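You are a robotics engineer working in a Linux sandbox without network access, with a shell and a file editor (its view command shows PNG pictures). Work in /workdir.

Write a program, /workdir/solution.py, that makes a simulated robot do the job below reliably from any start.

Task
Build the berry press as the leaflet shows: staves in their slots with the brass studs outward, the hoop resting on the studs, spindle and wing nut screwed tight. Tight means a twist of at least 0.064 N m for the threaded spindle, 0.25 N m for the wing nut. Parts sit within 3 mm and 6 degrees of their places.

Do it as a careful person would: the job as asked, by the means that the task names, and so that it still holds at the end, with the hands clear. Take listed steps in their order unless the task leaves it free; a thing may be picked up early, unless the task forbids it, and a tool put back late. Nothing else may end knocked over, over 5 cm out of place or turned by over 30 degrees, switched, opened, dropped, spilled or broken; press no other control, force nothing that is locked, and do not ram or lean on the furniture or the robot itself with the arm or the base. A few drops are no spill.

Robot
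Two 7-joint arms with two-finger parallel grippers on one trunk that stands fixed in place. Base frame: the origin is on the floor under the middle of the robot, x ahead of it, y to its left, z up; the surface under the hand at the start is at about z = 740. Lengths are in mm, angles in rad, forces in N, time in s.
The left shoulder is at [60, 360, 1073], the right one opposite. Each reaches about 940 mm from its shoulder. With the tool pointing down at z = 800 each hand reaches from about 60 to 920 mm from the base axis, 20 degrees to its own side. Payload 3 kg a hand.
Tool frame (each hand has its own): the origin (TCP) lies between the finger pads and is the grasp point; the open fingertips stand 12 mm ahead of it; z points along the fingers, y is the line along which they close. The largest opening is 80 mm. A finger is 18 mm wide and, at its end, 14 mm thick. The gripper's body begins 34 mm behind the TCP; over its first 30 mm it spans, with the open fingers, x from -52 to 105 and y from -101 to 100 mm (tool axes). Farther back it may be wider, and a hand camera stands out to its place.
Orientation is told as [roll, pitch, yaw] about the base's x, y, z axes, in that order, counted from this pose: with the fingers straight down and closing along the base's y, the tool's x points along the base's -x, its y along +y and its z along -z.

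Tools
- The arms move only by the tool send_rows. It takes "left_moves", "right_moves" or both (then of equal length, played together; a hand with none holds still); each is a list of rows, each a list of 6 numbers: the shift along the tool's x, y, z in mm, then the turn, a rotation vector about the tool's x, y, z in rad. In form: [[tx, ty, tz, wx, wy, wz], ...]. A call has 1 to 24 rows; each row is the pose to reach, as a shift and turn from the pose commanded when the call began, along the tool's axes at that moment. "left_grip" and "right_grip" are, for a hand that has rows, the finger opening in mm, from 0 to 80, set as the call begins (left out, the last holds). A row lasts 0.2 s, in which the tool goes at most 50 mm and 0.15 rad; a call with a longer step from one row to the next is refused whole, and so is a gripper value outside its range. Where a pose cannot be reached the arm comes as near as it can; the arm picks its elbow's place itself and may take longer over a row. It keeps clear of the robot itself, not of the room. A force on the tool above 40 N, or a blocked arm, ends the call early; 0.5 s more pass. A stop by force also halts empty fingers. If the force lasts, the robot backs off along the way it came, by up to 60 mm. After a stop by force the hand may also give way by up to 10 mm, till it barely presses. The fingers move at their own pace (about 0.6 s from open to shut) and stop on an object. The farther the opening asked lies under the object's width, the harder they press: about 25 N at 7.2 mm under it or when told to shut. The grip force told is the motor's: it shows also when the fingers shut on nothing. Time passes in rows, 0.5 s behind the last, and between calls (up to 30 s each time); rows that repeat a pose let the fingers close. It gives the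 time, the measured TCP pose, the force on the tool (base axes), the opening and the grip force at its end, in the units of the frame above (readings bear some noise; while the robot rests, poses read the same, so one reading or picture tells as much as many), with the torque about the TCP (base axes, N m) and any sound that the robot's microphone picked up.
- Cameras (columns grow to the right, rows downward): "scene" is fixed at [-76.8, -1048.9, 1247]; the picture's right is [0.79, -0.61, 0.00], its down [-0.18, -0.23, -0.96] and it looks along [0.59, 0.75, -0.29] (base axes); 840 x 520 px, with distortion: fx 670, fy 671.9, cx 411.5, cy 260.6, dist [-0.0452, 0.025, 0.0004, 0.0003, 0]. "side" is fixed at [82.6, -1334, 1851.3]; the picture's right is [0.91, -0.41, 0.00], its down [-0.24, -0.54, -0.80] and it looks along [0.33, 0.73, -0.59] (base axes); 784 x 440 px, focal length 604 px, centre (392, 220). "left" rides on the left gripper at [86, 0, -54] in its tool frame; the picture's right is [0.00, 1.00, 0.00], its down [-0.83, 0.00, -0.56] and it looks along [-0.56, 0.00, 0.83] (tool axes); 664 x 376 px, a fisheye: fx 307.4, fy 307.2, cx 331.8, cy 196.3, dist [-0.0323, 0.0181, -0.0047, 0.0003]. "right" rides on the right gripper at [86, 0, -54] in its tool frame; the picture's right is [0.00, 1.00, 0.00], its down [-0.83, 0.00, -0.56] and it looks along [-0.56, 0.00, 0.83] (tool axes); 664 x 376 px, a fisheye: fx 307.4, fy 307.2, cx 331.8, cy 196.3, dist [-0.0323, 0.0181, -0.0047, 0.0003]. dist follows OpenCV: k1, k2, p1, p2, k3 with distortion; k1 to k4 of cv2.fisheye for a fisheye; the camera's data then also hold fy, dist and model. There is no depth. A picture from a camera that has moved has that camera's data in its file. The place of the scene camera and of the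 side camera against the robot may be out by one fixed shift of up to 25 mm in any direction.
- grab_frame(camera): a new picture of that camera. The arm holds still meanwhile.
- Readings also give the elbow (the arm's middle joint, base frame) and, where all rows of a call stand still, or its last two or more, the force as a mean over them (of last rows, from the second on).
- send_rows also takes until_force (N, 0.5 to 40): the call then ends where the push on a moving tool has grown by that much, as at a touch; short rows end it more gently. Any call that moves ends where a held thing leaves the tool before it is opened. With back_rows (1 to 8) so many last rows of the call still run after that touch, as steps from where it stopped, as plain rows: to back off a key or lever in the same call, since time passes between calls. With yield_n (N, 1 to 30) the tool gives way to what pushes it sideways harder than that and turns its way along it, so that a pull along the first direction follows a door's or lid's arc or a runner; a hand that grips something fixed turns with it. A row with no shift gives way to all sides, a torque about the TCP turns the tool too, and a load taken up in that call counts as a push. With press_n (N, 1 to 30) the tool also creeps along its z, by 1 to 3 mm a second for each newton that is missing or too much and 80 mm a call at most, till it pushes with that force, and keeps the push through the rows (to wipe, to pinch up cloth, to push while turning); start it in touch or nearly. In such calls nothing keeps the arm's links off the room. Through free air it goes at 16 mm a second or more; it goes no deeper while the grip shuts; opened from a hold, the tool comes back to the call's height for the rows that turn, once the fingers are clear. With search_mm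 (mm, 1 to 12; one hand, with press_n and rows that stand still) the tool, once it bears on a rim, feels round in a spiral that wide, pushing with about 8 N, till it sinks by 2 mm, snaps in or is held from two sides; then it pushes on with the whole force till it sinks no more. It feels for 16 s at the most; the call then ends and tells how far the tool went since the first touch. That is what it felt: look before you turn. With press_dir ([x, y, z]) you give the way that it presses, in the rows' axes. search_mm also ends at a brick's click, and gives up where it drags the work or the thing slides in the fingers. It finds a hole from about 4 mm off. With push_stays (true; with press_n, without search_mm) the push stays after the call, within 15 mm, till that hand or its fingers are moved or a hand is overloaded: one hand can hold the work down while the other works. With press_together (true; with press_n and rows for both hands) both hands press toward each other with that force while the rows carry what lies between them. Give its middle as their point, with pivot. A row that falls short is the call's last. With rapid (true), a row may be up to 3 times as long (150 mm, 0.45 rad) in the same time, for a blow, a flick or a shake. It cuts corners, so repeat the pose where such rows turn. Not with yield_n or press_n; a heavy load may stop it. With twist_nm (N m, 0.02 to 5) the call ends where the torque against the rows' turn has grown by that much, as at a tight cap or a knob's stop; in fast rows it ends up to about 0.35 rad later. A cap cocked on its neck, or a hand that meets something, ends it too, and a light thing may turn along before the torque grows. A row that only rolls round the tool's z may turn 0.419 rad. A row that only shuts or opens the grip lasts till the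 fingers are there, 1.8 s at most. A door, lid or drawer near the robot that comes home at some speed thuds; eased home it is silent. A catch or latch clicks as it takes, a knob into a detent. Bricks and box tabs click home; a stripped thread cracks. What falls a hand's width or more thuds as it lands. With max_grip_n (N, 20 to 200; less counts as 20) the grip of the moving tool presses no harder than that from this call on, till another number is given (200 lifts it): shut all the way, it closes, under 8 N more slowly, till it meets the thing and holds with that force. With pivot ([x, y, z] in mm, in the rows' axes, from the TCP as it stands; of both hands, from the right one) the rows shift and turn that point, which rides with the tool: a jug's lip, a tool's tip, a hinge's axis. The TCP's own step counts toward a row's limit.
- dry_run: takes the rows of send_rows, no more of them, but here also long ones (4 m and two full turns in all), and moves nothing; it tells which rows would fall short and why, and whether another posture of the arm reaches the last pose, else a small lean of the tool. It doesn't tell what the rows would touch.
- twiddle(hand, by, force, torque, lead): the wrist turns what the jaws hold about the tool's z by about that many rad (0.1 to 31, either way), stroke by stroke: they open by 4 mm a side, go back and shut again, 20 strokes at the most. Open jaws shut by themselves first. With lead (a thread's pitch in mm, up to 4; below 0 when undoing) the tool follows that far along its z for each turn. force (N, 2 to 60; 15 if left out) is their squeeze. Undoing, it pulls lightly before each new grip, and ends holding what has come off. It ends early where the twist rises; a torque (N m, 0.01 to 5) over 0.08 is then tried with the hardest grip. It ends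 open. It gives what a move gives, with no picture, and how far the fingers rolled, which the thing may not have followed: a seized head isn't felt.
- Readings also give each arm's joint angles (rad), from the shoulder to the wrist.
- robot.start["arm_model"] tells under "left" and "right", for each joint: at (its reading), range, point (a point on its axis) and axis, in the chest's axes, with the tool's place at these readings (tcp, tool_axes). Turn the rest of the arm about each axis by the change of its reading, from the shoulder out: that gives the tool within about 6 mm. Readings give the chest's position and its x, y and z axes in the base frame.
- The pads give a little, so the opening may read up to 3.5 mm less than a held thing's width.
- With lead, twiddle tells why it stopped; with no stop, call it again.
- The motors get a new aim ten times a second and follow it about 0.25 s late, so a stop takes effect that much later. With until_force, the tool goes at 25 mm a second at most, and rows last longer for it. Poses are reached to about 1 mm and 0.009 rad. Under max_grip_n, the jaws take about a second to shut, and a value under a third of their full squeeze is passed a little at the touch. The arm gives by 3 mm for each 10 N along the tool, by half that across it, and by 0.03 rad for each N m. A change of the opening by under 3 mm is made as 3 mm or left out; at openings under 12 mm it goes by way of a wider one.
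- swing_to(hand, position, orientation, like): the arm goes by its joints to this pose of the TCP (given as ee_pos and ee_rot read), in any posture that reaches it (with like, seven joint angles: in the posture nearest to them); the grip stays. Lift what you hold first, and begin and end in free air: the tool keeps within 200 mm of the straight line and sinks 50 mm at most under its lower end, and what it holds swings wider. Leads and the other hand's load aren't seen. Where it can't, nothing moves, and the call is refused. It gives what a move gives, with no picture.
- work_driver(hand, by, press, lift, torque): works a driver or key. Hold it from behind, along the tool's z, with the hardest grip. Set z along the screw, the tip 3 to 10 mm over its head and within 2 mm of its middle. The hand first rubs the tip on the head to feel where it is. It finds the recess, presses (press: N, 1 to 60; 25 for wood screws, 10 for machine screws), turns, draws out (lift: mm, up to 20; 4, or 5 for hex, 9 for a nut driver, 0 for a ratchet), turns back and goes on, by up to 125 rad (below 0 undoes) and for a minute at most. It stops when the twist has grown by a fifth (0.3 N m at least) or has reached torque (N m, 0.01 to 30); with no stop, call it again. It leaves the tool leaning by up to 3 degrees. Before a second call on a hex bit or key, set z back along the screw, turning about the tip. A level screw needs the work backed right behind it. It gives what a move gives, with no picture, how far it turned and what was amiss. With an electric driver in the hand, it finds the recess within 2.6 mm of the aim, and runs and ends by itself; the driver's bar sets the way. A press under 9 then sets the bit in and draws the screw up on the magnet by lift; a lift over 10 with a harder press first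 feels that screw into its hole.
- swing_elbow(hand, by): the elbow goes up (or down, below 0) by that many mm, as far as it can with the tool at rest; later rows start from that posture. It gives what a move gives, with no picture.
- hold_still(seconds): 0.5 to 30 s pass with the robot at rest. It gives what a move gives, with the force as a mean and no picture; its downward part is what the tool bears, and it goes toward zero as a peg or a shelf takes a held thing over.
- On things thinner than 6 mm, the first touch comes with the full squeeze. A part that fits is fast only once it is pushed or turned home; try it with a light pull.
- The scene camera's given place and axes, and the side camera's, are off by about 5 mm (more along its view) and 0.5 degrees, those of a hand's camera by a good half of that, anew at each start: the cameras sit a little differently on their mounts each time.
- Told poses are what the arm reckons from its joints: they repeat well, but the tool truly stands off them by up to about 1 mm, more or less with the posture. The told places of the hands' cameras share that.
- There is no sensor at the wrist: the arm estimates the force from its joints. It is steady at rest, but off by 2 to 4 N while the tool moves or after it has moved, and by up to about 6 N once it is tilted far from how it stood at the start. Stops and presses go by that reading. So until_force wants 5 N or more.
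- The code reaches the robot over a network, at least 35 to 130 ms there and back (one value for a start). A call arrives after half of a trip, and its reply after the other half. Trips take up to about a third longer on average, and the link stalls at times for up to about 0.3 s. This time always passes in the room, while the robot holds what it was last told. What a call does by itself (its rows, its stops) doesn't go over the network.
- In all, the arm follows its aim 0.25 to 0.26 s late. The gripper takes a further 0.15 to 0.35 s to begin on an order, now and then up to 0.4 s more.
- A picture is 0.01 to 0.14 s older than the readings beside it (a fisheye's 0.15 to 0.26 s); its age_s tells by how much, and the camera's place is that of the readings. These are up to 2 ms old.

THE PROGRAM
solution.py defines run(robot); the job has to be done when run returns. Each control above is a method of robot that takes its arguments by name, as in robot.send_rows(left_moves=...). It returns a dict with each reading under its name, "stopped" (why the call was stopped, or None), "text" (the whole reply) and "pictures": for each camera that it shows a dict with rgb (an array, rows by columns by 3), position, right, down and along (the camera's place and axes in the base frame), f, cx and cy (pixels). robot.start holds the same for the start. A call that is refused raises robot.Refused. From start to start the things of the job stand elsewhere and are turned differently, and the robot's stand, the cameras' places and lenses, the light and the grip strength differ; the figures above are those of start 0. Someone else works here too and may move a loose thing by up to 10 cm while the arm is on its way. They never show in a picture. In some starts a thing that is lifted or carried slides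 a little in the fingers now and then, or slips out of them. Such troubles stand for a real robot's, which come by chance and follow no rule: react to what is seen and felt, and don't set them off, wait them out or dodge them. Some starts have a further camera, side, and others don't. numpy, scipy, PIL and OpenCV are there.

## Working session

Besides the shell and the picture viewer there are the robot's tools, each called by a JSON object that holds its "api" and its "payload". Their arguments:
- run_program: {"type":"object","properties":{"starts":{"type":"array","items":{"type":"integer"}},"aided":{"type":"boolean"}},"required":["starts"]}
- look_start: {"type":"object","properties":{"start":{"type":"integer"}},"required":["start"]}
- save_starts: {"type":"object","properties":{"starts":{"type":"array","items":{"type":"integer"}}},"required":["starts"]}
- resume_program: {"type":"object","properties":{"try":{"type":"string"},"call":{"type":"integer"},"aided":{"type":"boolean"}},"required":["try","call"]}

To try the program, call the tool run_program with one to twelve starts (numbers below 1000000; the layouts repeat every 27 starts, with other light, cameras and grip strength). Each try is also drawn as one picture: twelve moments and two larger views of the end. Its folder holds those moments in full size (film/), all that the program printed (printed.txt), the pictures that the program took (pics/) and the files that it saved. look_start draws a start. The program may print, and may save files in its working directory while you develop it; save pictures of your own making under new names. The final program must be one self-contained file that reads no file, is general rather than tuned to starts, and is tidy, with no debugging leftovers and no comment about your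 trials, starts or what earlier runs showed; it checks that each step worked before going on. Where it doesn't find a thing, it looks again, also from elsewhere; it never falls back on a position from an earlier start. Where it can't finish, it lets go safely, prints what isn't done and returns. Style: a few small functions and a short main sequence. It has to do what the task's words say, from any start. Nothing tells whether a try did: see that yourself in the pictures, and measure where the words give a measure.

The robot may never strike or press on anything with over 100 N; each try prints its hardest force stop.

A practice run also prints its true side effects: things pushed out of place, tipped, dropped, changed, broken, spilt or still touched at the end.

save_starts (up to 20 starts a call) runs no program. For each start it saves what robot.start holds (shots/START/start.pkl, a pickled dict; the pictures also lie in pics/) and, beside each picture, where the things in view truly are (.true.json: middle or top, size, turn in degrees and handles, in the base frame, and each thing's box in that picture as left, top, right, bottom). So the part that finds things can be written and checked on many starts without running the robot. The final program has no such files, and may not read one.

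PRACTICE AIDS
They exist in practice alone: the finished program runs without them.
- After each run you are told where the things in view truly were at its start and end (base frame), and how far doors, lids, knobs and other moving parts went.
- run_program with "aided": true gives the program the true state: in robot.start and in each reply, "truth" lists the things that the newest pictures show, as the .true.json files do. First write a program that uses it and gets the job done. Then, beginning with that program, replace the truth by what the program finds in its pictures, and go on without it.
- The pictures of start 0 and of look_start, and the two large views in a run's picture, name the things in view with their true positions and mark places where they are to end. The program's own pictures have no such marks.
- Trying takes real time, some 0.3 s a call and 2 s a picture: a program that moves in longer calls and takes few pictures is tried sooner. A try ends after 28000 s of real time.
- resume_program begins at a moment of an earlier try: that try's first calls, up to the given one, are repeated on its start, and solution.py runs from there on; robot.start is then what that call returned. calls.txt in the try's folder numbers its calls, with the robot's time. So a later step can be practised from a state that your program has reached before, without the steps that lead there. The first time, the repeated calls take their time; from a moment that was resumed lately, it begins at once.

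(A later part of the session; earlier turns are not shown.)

```bash
cd /workdir && cat src/e_scene.py
```

```text
# ---------------------------------------------------------------- where things are

LOOSE = (3, 3, 2, 0.08, 0.08, 0.1)
LEVEL = (2, 2, 0.7, 0, 0, 0.05)
SURVEY = (-100, -265), (70, -265), (-90, 265), (70, 265), (-130, -430), (100, -430), (-130, -60), (120, -90), (-110, 430), (100, 90)


class Stuck(Exception):
    pass


class Thing:
    """The place is None while it is not known; the misses are tool poses at which gripping it failed."""

    def __init__(self, kind, place=None):
        self.kind, self.place, self.misses = kind, place, []


def known(things):
    return [thing for thing in things if thing.place is not None]


def middle_of(kind, place):
    return moved(place, kind.shape.middle)


def wobbles(kind, place, tip=0.2):
    """A pose, and the same turned and tipped a little about the thing's middle."""
    middle = middle_of(kind, place)
    tips = [STILL] + [about(middle, (tip * np.cos(a), tip * np.sin(a), 0)) for a in around(8) if tip]
    turns = (0, -0.06, 0.06, -0.12, 0.12) if len(kind.rests) > 1 else (0,)
    return [tipped @ about(middle, (0, 0, angle)) @ place for tipped in tips for angle in turns]


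def leanings(place):
    """Poses of a stave that keeps its foot where it was, but leans."""
    return [place @ pose((0, 0, 4), (x, y, 0)) for x in np.arange(-1, 1.01, 0.08) for y in (-0.45, -0.22, 0, 0.22, 0.45)]


def convinces(kind, seen):
    """Coils and threads show as stripes rather than as an outline."""
    return seen.agreement > 0.5 or kind in (SPRING, SPINDLE) and seen.score > 0.36


def merit(seen):
    return seen.score * seen.agreement


def unrolled(kind, place):
    """A round thing that lies on its side, told with its y level."""
    if kind not in (SPRING, SPINDLE, SPACER) or abs(place[2, 2]) > 0.95:
        return place
    return place @ turn(z=np.arctan2(-place[2, 1], -place[2, 0]))


def way_round(views, kind, seen):
    """A stave's outline is much the same from either face and either end: tries which way round the pictures bear out."""
    if kind is not STAVE:
        return seen
    fits = [refine(views, kind.shape, seen.place @ twin, LOOSE) for twin in spun(2, STILL, flip(100))]
    evidence = [(agreement - 0.35) * sum(len(view.visible(kind.shape, inv(view.camera) @ place)) for view in views) for agreement, place in fits]
    best = np.argmax(np.add(evidence, (3, 0, 0, 0)))
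    return Sighting(seen.score, *fits[best]) if best else seen


def triangulate(views, view, kind, guess):
    """Of the poses that look much like the guess in one picture, those that suit all pictures best."""
    middle, along = middle_of(kind, guess), guess[:3, 2 if abs(guess[2, 2]) < 0.7 else 0]
    ray = unit(middle - view.camera[:3, 3])
    across = unit(np.cross(ray, along))
    shifts = np.array(list(itertools.product(range(-99, 31, 3), range(-24, 25, 8), (-1.5, 0, 1.5)))) @ [ray, np.cross(across, ray), across]
    tilts, rolls = {STAVE.name: (8, 5), SPINDLE.name: (7, 0), SPRING.name: (0, 0)}.get(kind.name, (4, 2))
    found = []
    for tilt, twist, roll in itertools.product(range(-tilts, tilts + 1), (-1, 0, 1), range(-rolls, rolls + 1)):
        place = about(middle, 0.05 * twist * ray) @ about(middle, 0.14 * tilt * across) @ about(middle, 0.29 * roll * along) @ guess
        scores = sum(view.rate(kind.shape, place, shifts) for view in views)
        found.append((scores.max(), pose(shifts[scores.argmax()]) @ place))
    return [place for _, place in sorted(found, key=lambda pair: -pair[0])[:3]]


class Scene:
    def __init__(self, robot):
        self.hands = Hand(robot, "left"), Hand(robot, "right")
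        self.bench, self.pan = None, Thing(PAN)
        self.things, self.fitted = [self.pan], []

    def add(self, kind, place=None):
        self.things.append(Thing(kind, place))
        return self.things[-1]

    def besides(self, *left_out):
        return [(thing.kind.shape, thing.place) for thing in known(self.things) if thing not in left_out]

    def around(self, thing):
        return [(BENCH, self.bench), *self.besides(thing)]

    def in_press(self, place):
        return norm((place - self.pan.place)[:2, 3]) < 80

    def floors(self, points, margin=0):
        """The height of the table or the bench under points, which are given in the bench's axes."""
        return np.max([z * (BENCH.distance(points * (1, 1, 0) + (0, 0, z - 4)) < -margin) for z in (19.3, 10)], 0)

    def grounded(self, view, kind, place):
        """Slides a guess along the line of sight till it rests on what lies under it."""
        ray = middle_of(kind, place) - view.camera[:3, 3]
        for _ in range(2):
            points = moved(inv(self.bench) @ place, kind.shape.points[::3])
            place = pose(ray * (self.floors(points, 3) - points[:, 2]).max() / min(ray[2], -1)) @ place
        return place

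    def flat(self, kind, place):
        """The nearest pose in which a thing rests flat on the table or the bench."""
        up = place[:3, :3] @ max((rest[2, :3] for rest in kind.rests), key=lambda up: up @ place[2, :3])
        axis = np.cross(up, [0, 0, 1])
        place = about(middle_of(kind, place), unit(axis) * np.arctan2(norm(axis), up[2])) @ place
        points = moved(inv(self.bench) @ place, kind.shape.points)
        return shift(z=np.percentile(self.floors(points), 70) - points[:, 2].min()) @ place

    def likelier(self, kind, level, tipped):
        """A thing lies flat unless it clearly shows tipped, and not sunk into the table."""
        sunk = moved(tipped.place, kind.shape.points)[:, 2].min() < self.bench[2, 3] - 6
        return tipped if tipped.agreement > level.agreement + 0.08 and not sunk else level

    def locate(self, view, kind, guess, reach):
        """Finds a loose thing near a guess in one picture."""
        flat, places = self.flat(kind, guess), wobbles(kind, guess)
        if differ(guess, flat, 20, 0.5):
            return view.settle(kind.shape, [guess], 5, LOOSE)
        level = view.settle(kind.shape, wobbles(kind, flat, 0), reach, LEVEL)
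        if kind is SPRING:
            return level
        tipped = view.settle(kind.shape, [guess] + [self.grounded(view, kind, place) for place in places], reach, LOOSE)
        return self.likelier(kind, level, tipped)

    def declutter(self, view):
        """Takes the edges of all that is known out of a picture's edginess."""
        view.behind(self.besides())
        for shape, place in [(shape, view.scan(shape, [place], reach)[0][1])
                             for (shape, place), reach in zip([(TABLE_FRONT, self.bench), *self.around(None)], [16] + [5] * 30)]:
            view.discount(shape, place)
        return view

    def search(self, view, thing):
        """Seeks a thing wherever the picture shows edges of its colour that nothing known accounts for."""
        kind = thing.kind
        view.behind([], [(OFF_TABLE, self.bench), *self.besides(thing)])
        strange = view.edginess.max(0) * (view.depth == view.field.max()) * cv2.dilate(view.likeness(kind.shape.colour), np.ones((5, 5)))
        likely = cv2.dilate(cv2.blur(strange, (25, 25)), np.ones((60, 60))) * (view.field > 0)
        spots = [self.bench @ shift(x, y, 10) for x in range(TABLE_EDGE + 10, 200, 64) for y in range(-512, 513, 64)]
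        spots = [(view.at(likely, spot[:3, 3]), spot) for spot in spots if norm((spot - view.camera)[:3, 3]) < 480]
        spots = [spot for chance, spot in sorted(spots, key=lambda pair: -pair[0])[:2000 // len(kind.rests)] if chance > 0.1]
        guesses = view.scan(kind.shape, [spot @ rest for spot in spots for rest in kind.rests], 32)[:5]
        found = [self.locate(view, kind, self.grounded(view, kind, guess), 7) for _, guess in guesses]
        return max(found, key=merit, default=Sighting(0, 0, None))

    def note(self, thing, place):
        for fitted in self.fitted if thing is self.pan else ():
            fitted.place = place @ inv(thing.place) @ fitted.place
        thing.place = unrolled(thing.kind, place)

    def follow(self, view, thing):
        """Corrects a thing's pose from a picture. Tells whether it still is about where it was."""
        kind = thing.kind
        view.behind(self.around(thing))
        if kind not in (PAN, SPINDLE, STAVE) or abs(thing.place[2, 2]) < 0.2:
            seen = self.locate(view, kind, thing.place, 12)
        elif thing.place[2, 2] > 0.998:
            seen = view.settle(kind.shape, [thing.place], 12, LEVEL)
        else:
            seen = view.settle(kind.shape, [thing.place], 5, LOOSE)
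        if convinces(kind, seen):
            self.note(thing, seen.place)
        return convinces(kind, seen)

    def sees_pan(self, view):
        return len(view.behind(self.around(self.pan)).visible(PAN.shape, inv(view.camera) @ self.pan.place)) > 115

    def route(self, hand, start, target, load):
        """Poses that lead up, across and down, over everything on the way."""
        points = np.vstack([gripper(80).points, moved(load.hold, load.thing.kind.shape.points)]) if load else gripper(80).points
        way = [start] + hand.path(start, target)
        hang = max(-(points @ row[2, :3]).min() for row in way)
        tops = [moved(place, shape.points)[:, 2].max() for shape, place in self.besides(load and load.thing)
                if min(norm((row - place)[:2, 3]) for row in way) < 190]
        height = max(tops + [self.bench[2, 3] + 90]) + 15 + hang
        return [at_height(tool, max(height, tool[2, 3])) for tool in (start, target)] + [target]

    def park(self, hand):
        if norm((hand.aim - hand.home)[:3, 3]) > 20:
            hand.move(*self.route(hand, hand.aim, hand.home, hand.load))

    def go(self, hand, target, grip=None):
        """Takes a hand to a pose, after the other one has made room. Tells why that was cut short, if it was."""
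        self.park(self.hands[hand is self.hands[0]])
        if not differ(hand.aim, target, 20, 0.15):
            return hand.move(target, grip=grip)
        up, *onward = self.route(hand, hand.aim, target, hand.load)
        return hand.move(up) or hand.move(*onward, grip=grip)

    def look_at(self, point, height=255):
        """Takes a picture of a point of the table with the hand that has it easier."""
        hand = min(self.hands, key=lambda hand: norm(point - hand.shoulder))
        way = (point - hand.shoulder)[:2]
        x, y = hand.shoulder[:2] + unit(way) * np.clip(norm(way) - 50, 400, 740)
        self.go(hand, shift(x, y, self.bench[2, 3] + height) @ turn(z=np.arctan2(way[1], way[0])) @ DOWN, grip=80)
        return hand.look()

    def nearby(self, views, thing, place):
        """Guesses for a thing that has shifted or tipped a little from a pose."""
        kind = thing.kind
        places = leanings(place) if kind is STAVE else wobbles(kind, place, 0.2 * (kind is not SPRING))
        return [place] + [guess for view in views for _, guess in view.behind(self.around(thing)).scan(kind.shape, places, 16)[:2]]

    def fallen(self, views, thing, place):
        """Guesses for a thing that has fallen over near a pose, maybe onto something."""
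        kind, (x, y, _) = thing.kind, middle_of(thing.kind, place)
        spots = [shift(x + dx, y + dy, self.bench[2, 3] + 22) for dx in (-60, 0, 60) for dy in (-60, 0, 60)]
        found = [(*view.behind([]).scan(kind.shape, [spot @ rest for rest in kind.rests], 30)[0], view) for view in views for spot in spots]
        views = [view.behind(self.around(thing)) for view in views]
        return [place for _, guess, view in sorted(found, key=lambda entry: -entry[0])[:6] for place in triangulate(views, view, kind, guess)]

    def pin_down(self, views, kind, guess):
        """Fits a guess to several pictures."""
        def fitted(start, spread):
            agreement, place = refine(views, kind.shape, start, spread)
            return Sighting(np.mean([view.rate(kind.shape, place, np.zeros((1, 3))) for view in views]), agreement, place)

        seen = fitted(guess, LEVEL if kind is SPRING else (4, 4, 4, 0.1, 0.1, 0.1))
        flat = self.flat(kind, seen.place)
        return seen if differ(seen.place, flat, 20, 0.5) else self.likelier(kind, fitted(flat, LEVEL), seen)

    def confirm(self, thing, place):
        """Looks at a place from three sides. Tells whether the thing is there or near by, and if so notes its pose."""
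        kind, middle, thing.place = thing.kind, middle_of(thing.kind, place), None
        height = np.clip(2 * (middle[2] - self.bench[2, 3]) + 100, 215, 300)
        views = [self.declutter(self.look_at(middle + (0, side, 0), height)) for side in (0, 70, -70)]
        score, agreement = {STAVE.name: (0.33, 0.62), SPINDLE.name: (0.3, 0.5), SPRING.name: (0.35, 0.3)}.get(kind.name, (0.45, 0.5))
        for guessing in self.nearby, self.fallen:
            seen = way_round(views, kind, max((self.pin_down(views, kind, guess) for guess in guessing(views, thing, place)), key=merit))
            if seen.score > score and seen.agreement > agreement:
                self.note(thing, seen.place)
                return True
        return False

    def find(self, things):
        """Looks at one part of the table after another till all the things are found."""
        doubts = []
        for x, y in SURVEY:
            missing = [thing for thing in things if thing.place is None]
            view = missing and self.declutter(self.look_at(moved(self.bench, np.array([x, y, 0]))))
            for thing in missing:
                score, agreement, place = self.search(view, thing)
                if score > 0.52 and agreement > 0.53 and thing.kind not in (STAVE, SPINDLE):
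                    self.note(thing, place)
                elif score > 0.36 and agreement > 0.4 and all(other is not thing or differ(place, doubt, 30, PI) for other, doubt in doubts):
                    doubts.append((thing, place))
                    self.confirm(thing, place)
        for thing in things:
            if thing.place is None:
                raise Stuck(f"the {thing.kind.name} is nowhere to be seen")

    def find_again(self, thing, *places):
        """For a thing that does not show where it should: tries the likely places. Failing that, it has no place for now."""
        if thing is self.pan:
            return self.find_pan(thing.place[:3, 3])
        any(self.confirm(thing, place) for place in places)

    def check_near(self, place):
        """Sees whether the loose things round a place have been knocked."""
        near = [thing for thing in known(self.things[1:]) if thing not in self.fitted and norm((thing.place - place)[:2, 3]) < 115]
        view = near and self.look_at(place[:3, 3])
        for thing in near:
            before = thing.place
            if not self.follow(view, thing) and not self.confirm(thing, before):
                thing.place = before

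    def measure_mount(self, hand):
        """Finds how a camera sits on its hand from where it sees the finger pads."""
        view = hand.look()
        shape = pads(hand.opening)
        guess = view.scan(shape, [view.tool @ shift(z=z) for z in range(-16, 17)], 16, axes=view.tool)[0][1]
        agreement, place = refine([view], shape, guess, (3, 3, 3, 0.005, 0.005, 0.005), view.camera)
        if agreement < 0.6:
            raise Stuck(f"the {hand.side} camera does not show the fingers")
        hand.mount = inv(place) @ view.camera
        view.camera = view.tool @ hand.mount
        return view

    def find_bench(self, hand):
        """Finds the two boards, and measures their colour as this hand's camera shows it."""
        for x, y in ((600, 280), (660, 150), (600, 400)):
            hand.move(at_height(hand.home, hand.aim[2, 3]), pose(hand.shoulder * (1, 0, 1) + (x, hand.sign * (360 - y), -50)) @ DOWN)
            view = hand.look().behind([])
            guesses = [shift(x, y, 740) @ turn(z=angle) for x in (680, 780) for y in range(-200, 201, 100)
                       for angle in np.arange(-0.15, 0.16, 0.03)]
            guess = view.scan(BENCH, guesses, 50)[0][1]
            agreement, place = refine([view], BENCH, guess, (5, 5, 3, 0, 0, 0.03), windows=(8, 5, 3, 2, 1.5))
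            if agreement > 0.5:
                self.bench = place
                shades = view.at(view.light, moved(place, BENCH.core))[view.at(view.depth, moved(place, BENCH.core)) > 1000]
                hand.tint = np.median(shades / shades[:, 1:2], 0)
                return
        raise Stuck("the boards are nowhere to be seen")

    def find_pan(self, point):
        """Finds the pan: first its middle, then its slots, then which way the spout points."""
        spout = SPOUT.at[:3, 3] + np.outer(range(6, 26), SPOUT.at[:3, 2])
        for offset in ((-60, 0, 0), (-60, 90, 0), (-60, -90, 0), (-170, 0, 0)):
            view = self.look_at(point + offset)
            if self.fitted and self.follow(view, self.pan):
                return
            guesses = [self.bench @ shift(x, y) for x in range(-170, 200, 60) for y in range(-180, 181, 60)]
            middle = view.behind(self.besides(self.pan, *self.fitted)).scan(PAN.shape, guesses, 30)[0][1]
            score, _, place = view.settle(PAN.shape, [middle @ twist for twist in spun(12, span=PI / 5)], 4, LEVEL)
            grey = lambda place: view.at(view.likeness(GREY), moved(place, spout)).mean()
            unturned = lambda place: place[:3, 0] @ self.pan.place[:3, 0] if self.fitted else 0
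            place = max((place @ twist for twist in spun(10)),
                        key=lambda place: grey(place) - max(grey(place @ shift(y=side)) for side in (14, -14)) + unturned(place))
            contents = [(thing.kind.shape, place @ inv(self.pan.place) @ thing.place) for thing in self.fitted]
            agreement, place = refine([view.behind(self.besides(self.pan, *self.fitted) + contents)], PAN.shape, place, LEVEL)
            if agreement > 0.6 and score > (0.3 if self.fitted else 0.5):
                return self.note(self.pan, place)
        raise Stuck("the pan is nowhere to be seen")

    def calibrate(self, hand, own_pads):
        """Sets a camera's mount exactly: seen from three sides, the pan has to come out in one place."""
        views = []
        for yaw in (0.3, -0.9, -2.1):
            self.go(hand, pose(self.pan.place[:3, 3] + (0, 0, 190)) @ turn(z=hand.sign * yaw) @ shift(-45) @ DOWN, grip=80)
            views.append(hand.look())
            if not self.follow(views[-1], self.pan):
                return False
        camera = lambda x: inv(hand.mount @ pose(x[:3], x[3:6]))
        pan = lambda x: self.pan.place @ pose(x[6:9], x[9:])
        x, _ = fit([(own_pads, pads(80), camera)] + [(view, PAN.shape, lambda x, view=view: camera(x) @ inv(view.tool) @ pan(x)) for view in views],
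                   (2, 2, 2, 0.005, 0.005, 0.005, 2, 2, 2, 0, 0, 0.02))
        hand.mount, self.pan.place = inv(camera(x)), pan(x)
        return True
```

```bash
cd /workdir && cat src/f_plan.py src/g_work.py
```

```text
# ---------------------------------------------------------------- choosing grips

Plan = collections.namedtuple("Plan", "cost hand thing grip goal")
PLAY = 14
HOVER = shift(z=-50)


def floor_gap(scene, tool, opening):
    points = moved(inv(scene.bench) @ tool, gripper(opening).points)
    return min(BENCH.distance(points).min(), TABLE_AND_LEAFLET.distance(points).min())


def room(scene, hand, tool, opening, thing):
    """How far gripper and wrist stay from everything but that thing."""
    near = [(shape, place) for shape, place in scene.besides(thing) if norm((place - tool)[:3, 3]) < 380]
    wrist, _, _, housing = hand.posture(tool)
    arm_gaps = [min(shape.distance(moved(inv(place), np.array([wrist, housing]))) - (68, 52))
                for shape, place in near + [(TABLE_AND_LEAFLET, scene.bench)]]
    return min(gap(gripper(opening), tool, near), *arm_gaps)


def crowding(scene, hand, tool, opening, thing):
    """What it costs to have the hand there: zero if it is well clear, infinite if it would bump into something."""
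    floor = floor_gap(scene, tool, opening)
    free = room(scene, hand, tool, opening, thing) if floor > -4 else 0
    return np.inf if free < 0.8 else 4 * max(0, 1 - free / 14) ** 2 + 0.5 * max(0, 1 - floor) ** 2


def grasping(scene, hand, thing, grip):
    """What it costs to close in on a thing; infinite if the hand or the closing fingers would meet something else."""
    tool = thing.place @ grip.tool
    cost = crowding(scene, hand, tool, grip.width + PLAY, thing)
    if cost == np.inf:
        return cost
    return max(cost, crowding(scene, hand, tool, grip.width, thing)) + crowding(scene, hand, tool @ HOVER, grip.width + PLAY, thing)


def dragging(scene, hand, grip, goal):
    """What it costs to slide the pan to a goal; it runs straight only if it trails behind the hand."""
    start, pan = scene.pan.place @ grip.tool, scene.pan.place
    aside = norm(unit((start - pan)[:2, 3]) - unit((goal - pan)[:2, 3]))
    return 5 * aside + max(crowding(scene, hand, tool, grip.width + PLAY, scene.pan) for tool in hand.path(start, goal @ grip.tool, 25))


def best_plan(scene, things, goals):
    """The cheapest way to take one of the things to one of the goals, or None."""
    options = []
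    for hand, thing in itertools.product(scene.hands, known(things)):
        for number, grip in enumerate(thing.kind.grips):
            tool = thing.place @ grip.tool
            cost = grip.cost + hand.strain(tool) + norm((hand.aim - tool)[:3, :3]) / 8 + 5 * sum(not differ(tool, miss, 8, 0.2) for miss in thing.misses)
            if cost < np.inf:
                options += [(cost + hand.strain(goal @ grip.tool), hand, thing, number, goal) for goal in goals
                            if grip.cost < MAKESHIFT or not scene.in_press(goal)]
    taking = functools.cache(lambda hand, thing, number: grasping(scene, hand, thing, thing.kind.grips[number]))
    best = Plan(np.inf, *[None] * 4)
    for cost, hand, thing, number, goal in sorted(options, key=lambda option: option[0]):
        grip = thing.kind.grips[number]
        if cost >= best.cost:
            break
        if cost + taking(hand, thing, number) < best.cost:
            corners = scene.route(hand, thing.place @ grip.tool, goal @ grip.tool, Load(thing, inv(grip.tool), grip.width, None))[:2]
            cost += taking(hand, thing, number) + sum(hand.strain(corner) for corner in corners) / 4
            if cost < best.cost:
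                cost += dragging(scene, hand, grip, goal) if thing is scene.pan else crowding(scene, hand, goal @ grip.tool, grip.width + PLAY, thing)
                best = min(best, Plan(cost, hand, thing, grip, goal), key=lambda plan: plan.cost)
    return best if best.hand else None


def stands_free(scene, thing, place):
    """Whether a thing would stand there safely, wholly on one surface and clear of everything else."""
    points = moved(inv(scene.bench) @ place, thing.kind.shape.points)
    floor = points[:, 2].min()
    under = BENCH.distance(points * (1, 1, 0) + (0, 0, 5))
    even = under.max() < -3 if floor > 5 else under.min() > 8
    return (even and floor < 15 and points[:, 2].max() < 130 and BENCH.distance(points + (0, 0, 9)).min() > 8
            and gap(thing.kind.shape, place, scene.besides(thing)) > 20)


def free_stands(scene, thing, attitude):
    """For one spot after another, the handiest first: the poses in which a thing could rest there, turned any way."""
    spots = [scene.bench @ shift(x, y) for x in range(-140, 121, 40) for y in range(-480, 481, 40)]
    reach = lambda spot: min(norm((spot[:3, 3] - hand.shoulder)[:2]) for hand in scene.hands)
    for spot in sorted(spots, key=lambda spot: norm((spot - thing.place)[:2, 3]) + 2 * max(0, reach(spot) - 640)):
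        yield [stand for twist in spun(12) if stands_free(scene, thing, stand := scene.flat(thing.kind, spot @ twist @ attitude))]


def stopovers(scene, thing, goals):
    """Poses at some free spot that a hand can take a thing to, and from which one can take it on to a goal, or else stand it up."""
    kind, as_it_lies = thing.kind, pose(-middle_of(thing.kind, thing.place)) @ thing.place
    if not any(hand.strain(thing.place @ grip.tool) < np.inf and grasping(scene, hand, thing, grip) < np.inf
               for hand in scene.hands for grip in kind.grips):
        return []
    for attitude, direct in ((STILL, True), (as_it_lies, True), (as_it_lies, False)):
        for stands in free_stands(scene, thing, attitude):
            if best_plan(scene, [thing], stands):
                onward = goals if direct else [scene.flat(kind, pose(middle_of(kind, stands[0])) @ twist) for twist in spun(12)]
                stands = [stand for stand in stands if best_plan(scene, [Thing(kind, stand)], onward)]
                if best_plan(scene, [thing], stands):
                    return stands
    return []


def slides(scene, thing):
    """Shifts along which a thing meets nothing new and after which a hand can grip it, the best first. A tipped thing may ride up its edge."""
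    kind, start, found = thing.kind, thing.place, []
    clearance = lambda place: min(BENCH.distance(moved(inv(scene.bench) @ place, kind.shape.points) + (0, 0, 3)).min(),
                                  gap(kind.shape, place, scene.besides(thing)))
    least, slope = min(clearance(start), 2) - 1, (scene.flat(kind, start) @ inv(start))[2, :2]
    for level in np.c_[np.cos(around(12)), np.sin(around(12))]:
        for distance in range(10, 131, 10):
            way = distance * np.r_[level, max(0, -slope @ level)]
            x, y, _ = moved(inv(scene.bench), middle_of(kind, start) + way)
            if clearance(pose(way) @ start) < least or not TABLE_EDGE + 50 < x < 230 or abs(y) > 520:
                break
            if distance in (30, 60, 90, 130):
                thing.place = scene.flat(kind, pose(way) @ start)
                plan = best_plan(scene, [thing], [thing.place])
                found += [(plan.cost + distance / 20, way)] if plan else []
    thing.place = start
    return [way for _, way in sorted(found, key=lambda pair: pair[0])]


def touches(scene, thing):
    """Pairs of a hand and a pose in which its shut fingertips can press on a thing, the best first."""
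    middle, options = middle_of(thing.kind, thing.place), []
    for hand, angle, lean in itertools.product(scene.hands, around(12), (0, 0.4, -0.4, 0.65, 0.8)):
        x, y, _ = middle - hand.shoulder
        tips = shift(z=4 + 9 * abs(lean)) @ turn(z=np.arctan2(y, x) + angle) @ turn(y=lean) @ DOWN @ shift(z=-11)
        options += [(hand.strain(pose(point) @ tips) + 2 * abs(lean) + norm((point - middle)[:2]) / 8, hand, pose(point) @ tips)
                    for point in moved(thing.place, thing.kind.shape.core)]
    options = sorted([option for option in options if option[0] < np.inf], key=lambda option: option[0])
    clear = ((hand, tool) for _, hand, tool in options if max(crowding(scene, hand, at, 0, thing) for at in (tool, shift(z=40) @ tool)) < 3)
    return list(itertools.islice(clear, 60))


def work_place(scene):
    """Where the pan is best within reach of both hands and can be drawn to without touching anything; None if that gains little."""
    start, others = scene.pan.place, scene.besides(scene.pan)

    def stretch(spot):
        left, right = [norm((spot[:3, 3] - hand.shoulder)[:2]) for hand in scene.hands]
        return max(left + 50, right) + abs(moved(inv(scene.bench), spot[:3, 3])[1]) / 4

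    spots = [scene.bench @ shift(x, y) for x in range(TABLE_EDGE + 85, 100, 12) for y in range(-36, 37, 12)]
    for spot in sorted([spot for spot in spots if stretch(spot) < stretch(start) - 30], key=stretch):
        way = (spot - start)[:3, 3] * (1, 1, 0)
        if all(gap(PAN.shape, pose(way * share) @ start, others) > margin for share, margin in ((1, 18), (0.8, 12), (0.6, 10), (0.4, 6), (0.2, 3))):
            return pose(way) @ start


# ---------------------------------------------------------------- taking and fitting

Seat = collections.namedtuple("Seat", "place entry")
SINK = 4


def take(scene, things, goals):
    """Grips one of the things in a way that suits one of the goals. Gives the plan, or None if no grip suits."""
    for _ in range(8):
        plan = best_plan(scene, things, goals)
        if plan is None:
            return None
        _, hand, thing, grip, _ = plan
        opening, expected = grip.width + PLAY, thing.place @ grip.tool
        scene.go(hand, expected @ HOVER, grip=opening)
        view = hand.look()
        if not scene.follow(view, thing):
            thing.misses.append(expected)
            scene.find_again(thing, thing.place)
            continue
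        if grip.cost < MAKESHIFT:
            thing.place = way_round([view], thing.kind, Sighting(0, 0, thing.place)).place
        tool = thing.place @ grip.tool
        if differ(expected, tool, 10, 0.25) or hand.strain(tool) + grasping(scene, hand, thing, grip) == np.inf:
            continue
        tool = shift(z=max(0, 1 - floor_gap(scene, tool, opening))) @ tool
        hand.move(tool @ shift(z=-25)) or hand.move(tool, pace=4, until_force=10)
        if not differ(hand.tool, tool, 3, 0.05):
            x, _, z, _, pitch, _ = as_row(inv(hand.tool) @ thing.place @ grip.tool)
            hand.set_fingers(0)
            if hand.holds(grip.width):
                hand.load = Load(thing, pose((x, 0, z), (0, pitch, 0)) @ inv(grip.tool), grip.width, thing.place)
                return plan
            hand.set_fingers(opening)
        thing.misses.append(tool)
        hand.move(tool @ HOVER)
    return None


def check_hold(scene, hand):
    """Sees how the load sits between the fingers now: as before, slid down a little, or shifted and tipped."""
    view, (thing, hold, _, _) = hand.look().behind(scene.besides(hand.load.thing)), hand.load
    shape, place, axes = thing.kind.shape, view.tool @ hold, view.tool @ turn(x=PI / 2)
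    if thing.kind is not SPRING and len(view.visible(shape, inv(view.camera) @ place)) >= 12:
        tries = [view.settle(shape, [place], 0, (0.4, 0.7, 0.3, 0.005, 0.005, 0.01), axes),
                 view.settle(shape, [shift(z=-z) @ place for z in range(2, 16)], 0, (0.5, 1, 0.3, 0.005, 0.005, 0.015), axes),
                 view.settle(shape, [view.tool @ turn(y=angle) @ hold for angle in np.arange(-0.6, 0.61, 0.03)], 12,
                             (2, 2, 0.3, 0.005, 0.005, 0.05), axes)]
        place = tries[np.argmax([seen.agreement - doubt for seen, doubt in zip(tries, (0, 0.06, 0.14))])].place
    if thing.kind is SPINDLE and not view.at(view.field, place[:3, 3]):  # with its end out of the picture, no slide can be told
        place = place @ shift(z=(inv(place) @ view.tool - inv(hold))[2, 3])
    thing.place, hand.load = place, hand.load._replace(hold=inv(view.tool) @ place)
    return view


def release(hand):
    """Opens the fingers. Tells whether the load was still between them."""
    (thing, hold, width, _), hand.load = hand.load, None
    held, thing.place = hand.holds(width), hand.tool @ hold
    hand.set_fingers(width + PLAY)
    return held


def recover(scene, thing, origin):
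    """Seeks a thing that has slipped out: under where it was last held, and where it came from."""
    below = scene.flat(thing.kind, thing.place)
    scene.find_again(thing, *([below, origin] if norm((below - origin)[:2, 3]) > 50 else [origin]))
    scene.check_near(origin)


def set_down(scene, hand, place):
    """Puts the load gently at a free place."""
    thing, _, width, origin = hand.load
    tool_at = lambda height: shift(z=height) @ place @ inv(hand.load.hold)
    scene.go(hand, tool_at(40))
    if hand.holds(width):
        check_hold(scene, hand)
        hand.move(tool_at(40))
        hand.move(tool_at(12), until_force=8) or hand.move(tool_at(-1), pace=2, until_force=6)
    held = release(hand)
    hand.move(hand.aim @ HOVER)
    if not held:
        recover(scene, thing, origin)


def put_aside(scene, hand):
    """Gets rid of a load that was not fitted: back where it came from, but a stave onto a free spot."""
    thing, hold, width, origin = hand.load
    stands = itertools.chain.from_iterable(free_stands(scene, thing, STILL) if thing.kind is STAVE else ())
    easy = lambda tool: hand.strain(tool) < 3 and crowding(scene, hand, tool, width + PLAY, thing) < 1
    set_down(scene, hand, next((stand for stand in stands if easy(stand @ inv(hold))), origin))


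def shove(scene, thing):
    """Draws a thing that no grip can take to where one can, with the shut fingertips pressed on it. Tells whether there was a way."""
    for way, (hand, tool) in itertools.product(slides(scene, thing), touches(scene, thing)):
        if all(hand.strain(at) + crowding(scene, hand, at, 0, thing) < np.inf for at in hand.path(tool, pose(way) @ tool, 20)):
            scene.go(hand, shift(z=40) @ tool, grip=0)
            hand.move(shift(z=-6) @ tool, pace=4, until_force=6)
            hand.move(pose(way) @ hand.aim, pace=6, press_n=7, press_dir=(-hand.aim[2, :3]).tolist())
            hand.move(shift(z=50) @ hand.aim)
            hand.aim = hand.tool
            scene.find_again(thing, pose(way) @ thing.place, thing.place)
            return True
    return False


def fetch(scene, things, goals):
    """Takes one of the things for one of the goals, first any that is in the press. If no grip serves both, it is moved elsewhere first."""
    looked_again = False
    for _ in range(9):
        choice = [thing for thing in known(things) if scene.in_press(thing.place)] or known(things)
        if plan := take(scene, choice, goals):
            return plan
        choice = sorted(known(choice), key=lambda thing: abs(thing.place[2, 2]))
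        if any(plan := take(scene, [thing], stopovers(scene, thing, goals)) for thing in choice):
            set_down(scene, plan.hand, plan.goal)
        elif not (looked_again and any(shove(scene, thing) for thing in known(choice) if not scene.in_press(thing.place))):
            for thing in known(choice):
                scene.find_again(thing, thing.place)
            scene.find(things)
            looked_again = True
    raise Stuck(f"no hand can get at the {things[0].kind.name}")


def lowest(scene, hand, tool_at, height):
    """How near to its place the hand can bring its load before it would touch the press."""
    free = lambda height: room(scene, hand, tool_at(height), hand.load.width + PLAY, hand.load.thing)
    while height > 0:
        step = min(height, max(0.5, free(height) - 1.5))
        if free(height - step) < 1.5:
            break
        height -= step
    return height


def probe(hand, start, travel):
    """Feels its way down from start. Tells whether the load got in, rather than bearing on a rim."""
    hand.steer(start, hand.load.hold[:3, 3])
    top, first = hand.aim, min(travel, 18)
    hand.move(shift(z=-first) @ top, pace=2, until_force=8)
    if start[2, 3] - hand.tool[2, 3] < first - 2:
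        return False
    if travel > first:
        hand.move(shift(z=-travel) @ top, until_force=8)
    return True


def lower(scene, hand, goal, seat):
    """Sets the load on its guide and takes it down as far as the hand can follow. Tells whether the hand may open."""
    thing, _, width, _ = hand.load
    twin = inv(scene.pan.place @ shift(z=seat.entry - SINK) @ seat.place) @ goal
    tool_at = lambda height: scene.pan.place @ shift(z=height) @ seat.place @ twin @ inv(hand.load.hold)
    scene.go(hand, scene.route(hand, hand.aim, tool_at(0), hand.load)[1])
    offsets = [(0, 0), (-1, 0), (1, 0), (0, 0), (-2, 0), (2, 0), (0, -1), (0, 1), (-3, 0), (3, 0)]
    blocked = 0
    for _ in range(16):
        if not hand.holds(width):
            return True
        view = check_hold(scene, hand)
        if not offsets or blocked > 2 or scene.sees_pan(view) and not scene.follow(view, scene.pan):
            return False
        near = tool_at(seat.entry + 9)
        if differ(view.tool, near, 6, 0.08):
            above = at_height(near, max(near[2, 3], hand.aim[2, 3]))
            blocked += bool(hand.move(above, above) or hand.move(near, until_force=8))
            continue
        aside = pose(np.dot(offsets.pop(0), [unit(np.cross(near[:3, 1], [0, 0, 1])), near[:3, 1]]))
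        if probe(hand, aside @ tool_at(seat.entry + 4), seat.entry + 4 - lowest(scene, hand, tool_at, seat.entry)):
            if thing.kind is not STAVE or not hand.holds(width):
                return True
            check_hold(scene, hand)
            if norm((thing.place - scene.pan.place @ seat.place)[:2, 3]) < 4.5:
                return True
        hand.move(at_height(hand.aim, near[2, 3]))
    return False


def inspect(scene, hand, thing, seat):
    """Looks at the press from above. Tells whether the thing sits in its place, and if so notes that."""
    for yaw in (0, 0.9 if hand.wound < 0 else -0.9):
        tool = pose((scene.pan.place @ seat.place)[:3, 3]) @ turn(z=swing_and_yaw(hand.aim)[1] + yaw) @ DOWN
        tool = at_height(tool, scene.pan.place[2, 3] + 240)
        hand.move(at_height(hand.aim, max(tool[2, 3], hand.aim[2, 3])), tool)
        view = hand.look()
        scene.follow(view, scene.pan)
        targets = [scene.pan.place @ seat.place @ twist for twist in spun(48 if thing.kind is NUT else 1, span=PI)]
        seen = view.behind(scene.besides(thing)).settle(thing.kind.shape, targets, 0, (0.7, 0.7, 1.5, 0.02, 0.02, 0.04))
        seen = way_round([view], thing.kind, seen)
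        target = min(targets, key=lambda place: norm(place - seen.place))
        if seen.agreement > 0.52 and not differ(target, seen.place, 3, 0.09):
            thing.place = target
            return True
    return False


def fit_part(scene, things, seat):
    """Takes one of the things and puts it in its place in the press."""
    for _ in range(7):
        goal = scene.pan.place @ shift(z=seat.entry - SINK) @ seat.place
        _, hand, thing, _, goal = fetch(scene, things, [goal @ twin for twin in things[0].kind.twins])
        origin = thing.place
        if not lower(scene, hand, goal, seat):
            put_aside(scene, hand)
            scene.find_pan(scene.pan.place[:3, 3])
            draw_pan_near(scene)
            continue
        held = release(hand)
        if norm((thing.place - goal)[:2, 3]) < 30 and inspect(scene, hand, thing, seat):
            scene.fitted.append(thing)
            return thing
        scene.find_again(thing, thing.place) if held else recover(scene, thing, origin)
    raise Stuck(f"the {things[0].kind.name} does not stay in its place")


def draw_pan_near(scene):
    """Slides the pan by its rim to where both hands can work on it."""
    for _ in range(3):
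        goal = work_place(scene)
        if goal is None or not (plan := take(scene, [scene.pan], [goal])):
            return
        hand, hold = plan.hand, plan.hand.load.hold
        hand.move(pose((goal - scene.pan.place)[:3, 3] * (1, 1, 0)) @ hand.aim, pace=12)
        scene.note(scene.pan, hand.tool @ hold)
        hand.load = None
        hand.set_fingers(plan.grip.width + PLAY)
        scene.find_pan(scene.pan.place[:3, 3])


# ---------------------------------------------------------------- screwing

LEAD = 1.75
SPINDLE_TWIST, NUT_TWIST = 0.1, 0.45


def straddle(scene, thing):
    """Puts open fingers round a thing that stands on its thread."""
    options = [(hand, thing.place @ grip.tool, grip) for hand in scene.hands for grip in thing.kind.grips if grip.cost == 0]
    hand, tool, grip = min(options, key=lambda option: option[0].strain(option[1]) + norm(option[0].aim - option[1]) / 100)
    scene.go(hand, tool @ shift(z=-30), grip=grip.width + PLAY)
    hand.steer(tool @ shift(z=-22), np.zeros(3))
    hand.move(hand.aim @ shift(z=22), until_force=10)
    return hand, grip


def twirl(hand, grip):
    """Screws in the round spindle. Tells whether it got tight."""
    for _ in range(4):
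        stopped = hand.read(hand.robot.twiddle(hand=hand.side, by=31, force=30, lead=LEAD, torque=SPINDLE_TWIST))["stopped"]
        hand.aim = hand.tool
        if stopped:
            return "torque asked for" in stopped
    return False


def half_turns(hand, grip):
    """Screws down the wing nut by its wing tips, half a turn at a time. Tells whether it got tight."""
    for _ in range(18):
        hand.set_fingers(0)
        if not hand.holds(grip.width):
            return False
        if stopped := hand.send(rolled(hand.aim, hand.wound + 1.4, 0.3), twist_nm=NUT_TWIST):
            return "torque" in stopped
        lower_down = hand.aim @ shift(z=LEAD / 2)
        hand.send([lower_down] * 4 + rolled(lower_down, -PI, 0.4), grip=grip.width + PLAY)
    return False


def screw(scene, thing, turning, seat):
    """Turns a thing that stands on its thread till it is tight and all the way down."""
    for _ in range(3):
        hand, grip = straddle(scene, thing)
        tight = turning(hand, grip)
        hand.set_fingers(grip.width + PLAY)
        thing.place = hand.tool @ inv(grip.tool)
        if inspect(scene, hand, thing, seat) and tight:
            return
    raise Stuck(f"the {thing.kind.name} is not screwed tight")


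# ---------------------------------------------------------------- the job

TOP = 190.5


def on_spindle(height):
    return Seat(shift(z=height), TOP - height)


STEPS = [(SPINDLE, Seat(shift(z=29.3), 4.1)), (STRAINER, on_spindle(33.4)), (SPRING, on_spindle(55.4)),
         *[(STAVE, Seat(slot, 18.2)) for slot in SLOTS[::2] + SLOTS[1::2]], (HOOP, Seat(shift(z=113), 21)), (PLATE, on_spindle(111.4)),
         (SPACER, on_spindle(141.4)), (SPACER, on_spindle(157.4)), (WASHER, on_spindle(173.4)), (NUT, on_spindle(TOP - 2.5))]


def survey(scene):
    """Finds the boards, the pan and all the parts. Gives each camera's picture of its own fingers."""
    for hand in scene.hands:
        hand.move(at_height(hand.aim, hand.home[2, 3]), hand.home, grip=80)
    pads_seen = [scene.measure_mount(hand) for hand in scene.hands]
    for hand in scene.hands:
        scene.find_bench(hand)
        hand.move(hand.home)
    scene.add(SPINDLE, scene.bench @ SOCKET)
    for place in RACK:
        scene.add(STAVE, scene.bench @ place)
    scene.find_pan(moved(scene.bench, np.array([80, 0, 0])))
    scene.find([scene.add(kind) for kind in (PLATE, STRAINER, SPACER, SPACER, WASHER, NUT, SPRING, HOOP)])
    return pads_seen


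def prepare(scene):
    """Finds everything, draws the pan within reach and sets the cameras by it."""
    for hand, own_pads in zip(scene.hands, survey(scene)):
        for _ in range(3):
            draw_pan_near(scene)
            if scene.calibrate(hand, own_pads):
                break
            scene.find_pan(scene.pan.place[:3, 3])


def build(scene):
    """Fits the parts in the leaflet's order."""
    for kind, seat in STEPS[len(scene.fitted):]:
        thing = fit_part(scene, [thing for thing in scene.things if thing.kind is kind and thing not in scene.fitted], seat)
        if kind is SPINDLE:
            screw(scene, thing, twirl, Seat(shift(z=22.5), 0))
        if kind is NUT:
            screw(scene, thing, half_turns, on_spindle(177.4))


def run(robot):
    scene = Scene(robot)
    try:
        prepare(scene)
        build(scene)
    except (Stuck, robot.Refused) as trouble:
        left = collections.Counter(kind.name for kind, _ in STEPS[len(scene.fitted):])
        print(f"Not finished: {trouble}. Still to fit:", ", ".join(f"{count} x {name}" for name, count in left.items()) or "nothing")
    for hand in scene.hands if scene.bench is not None else ():
        if hand.load:
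            put_aside(scene, hand)
        scene.park(hand)
```

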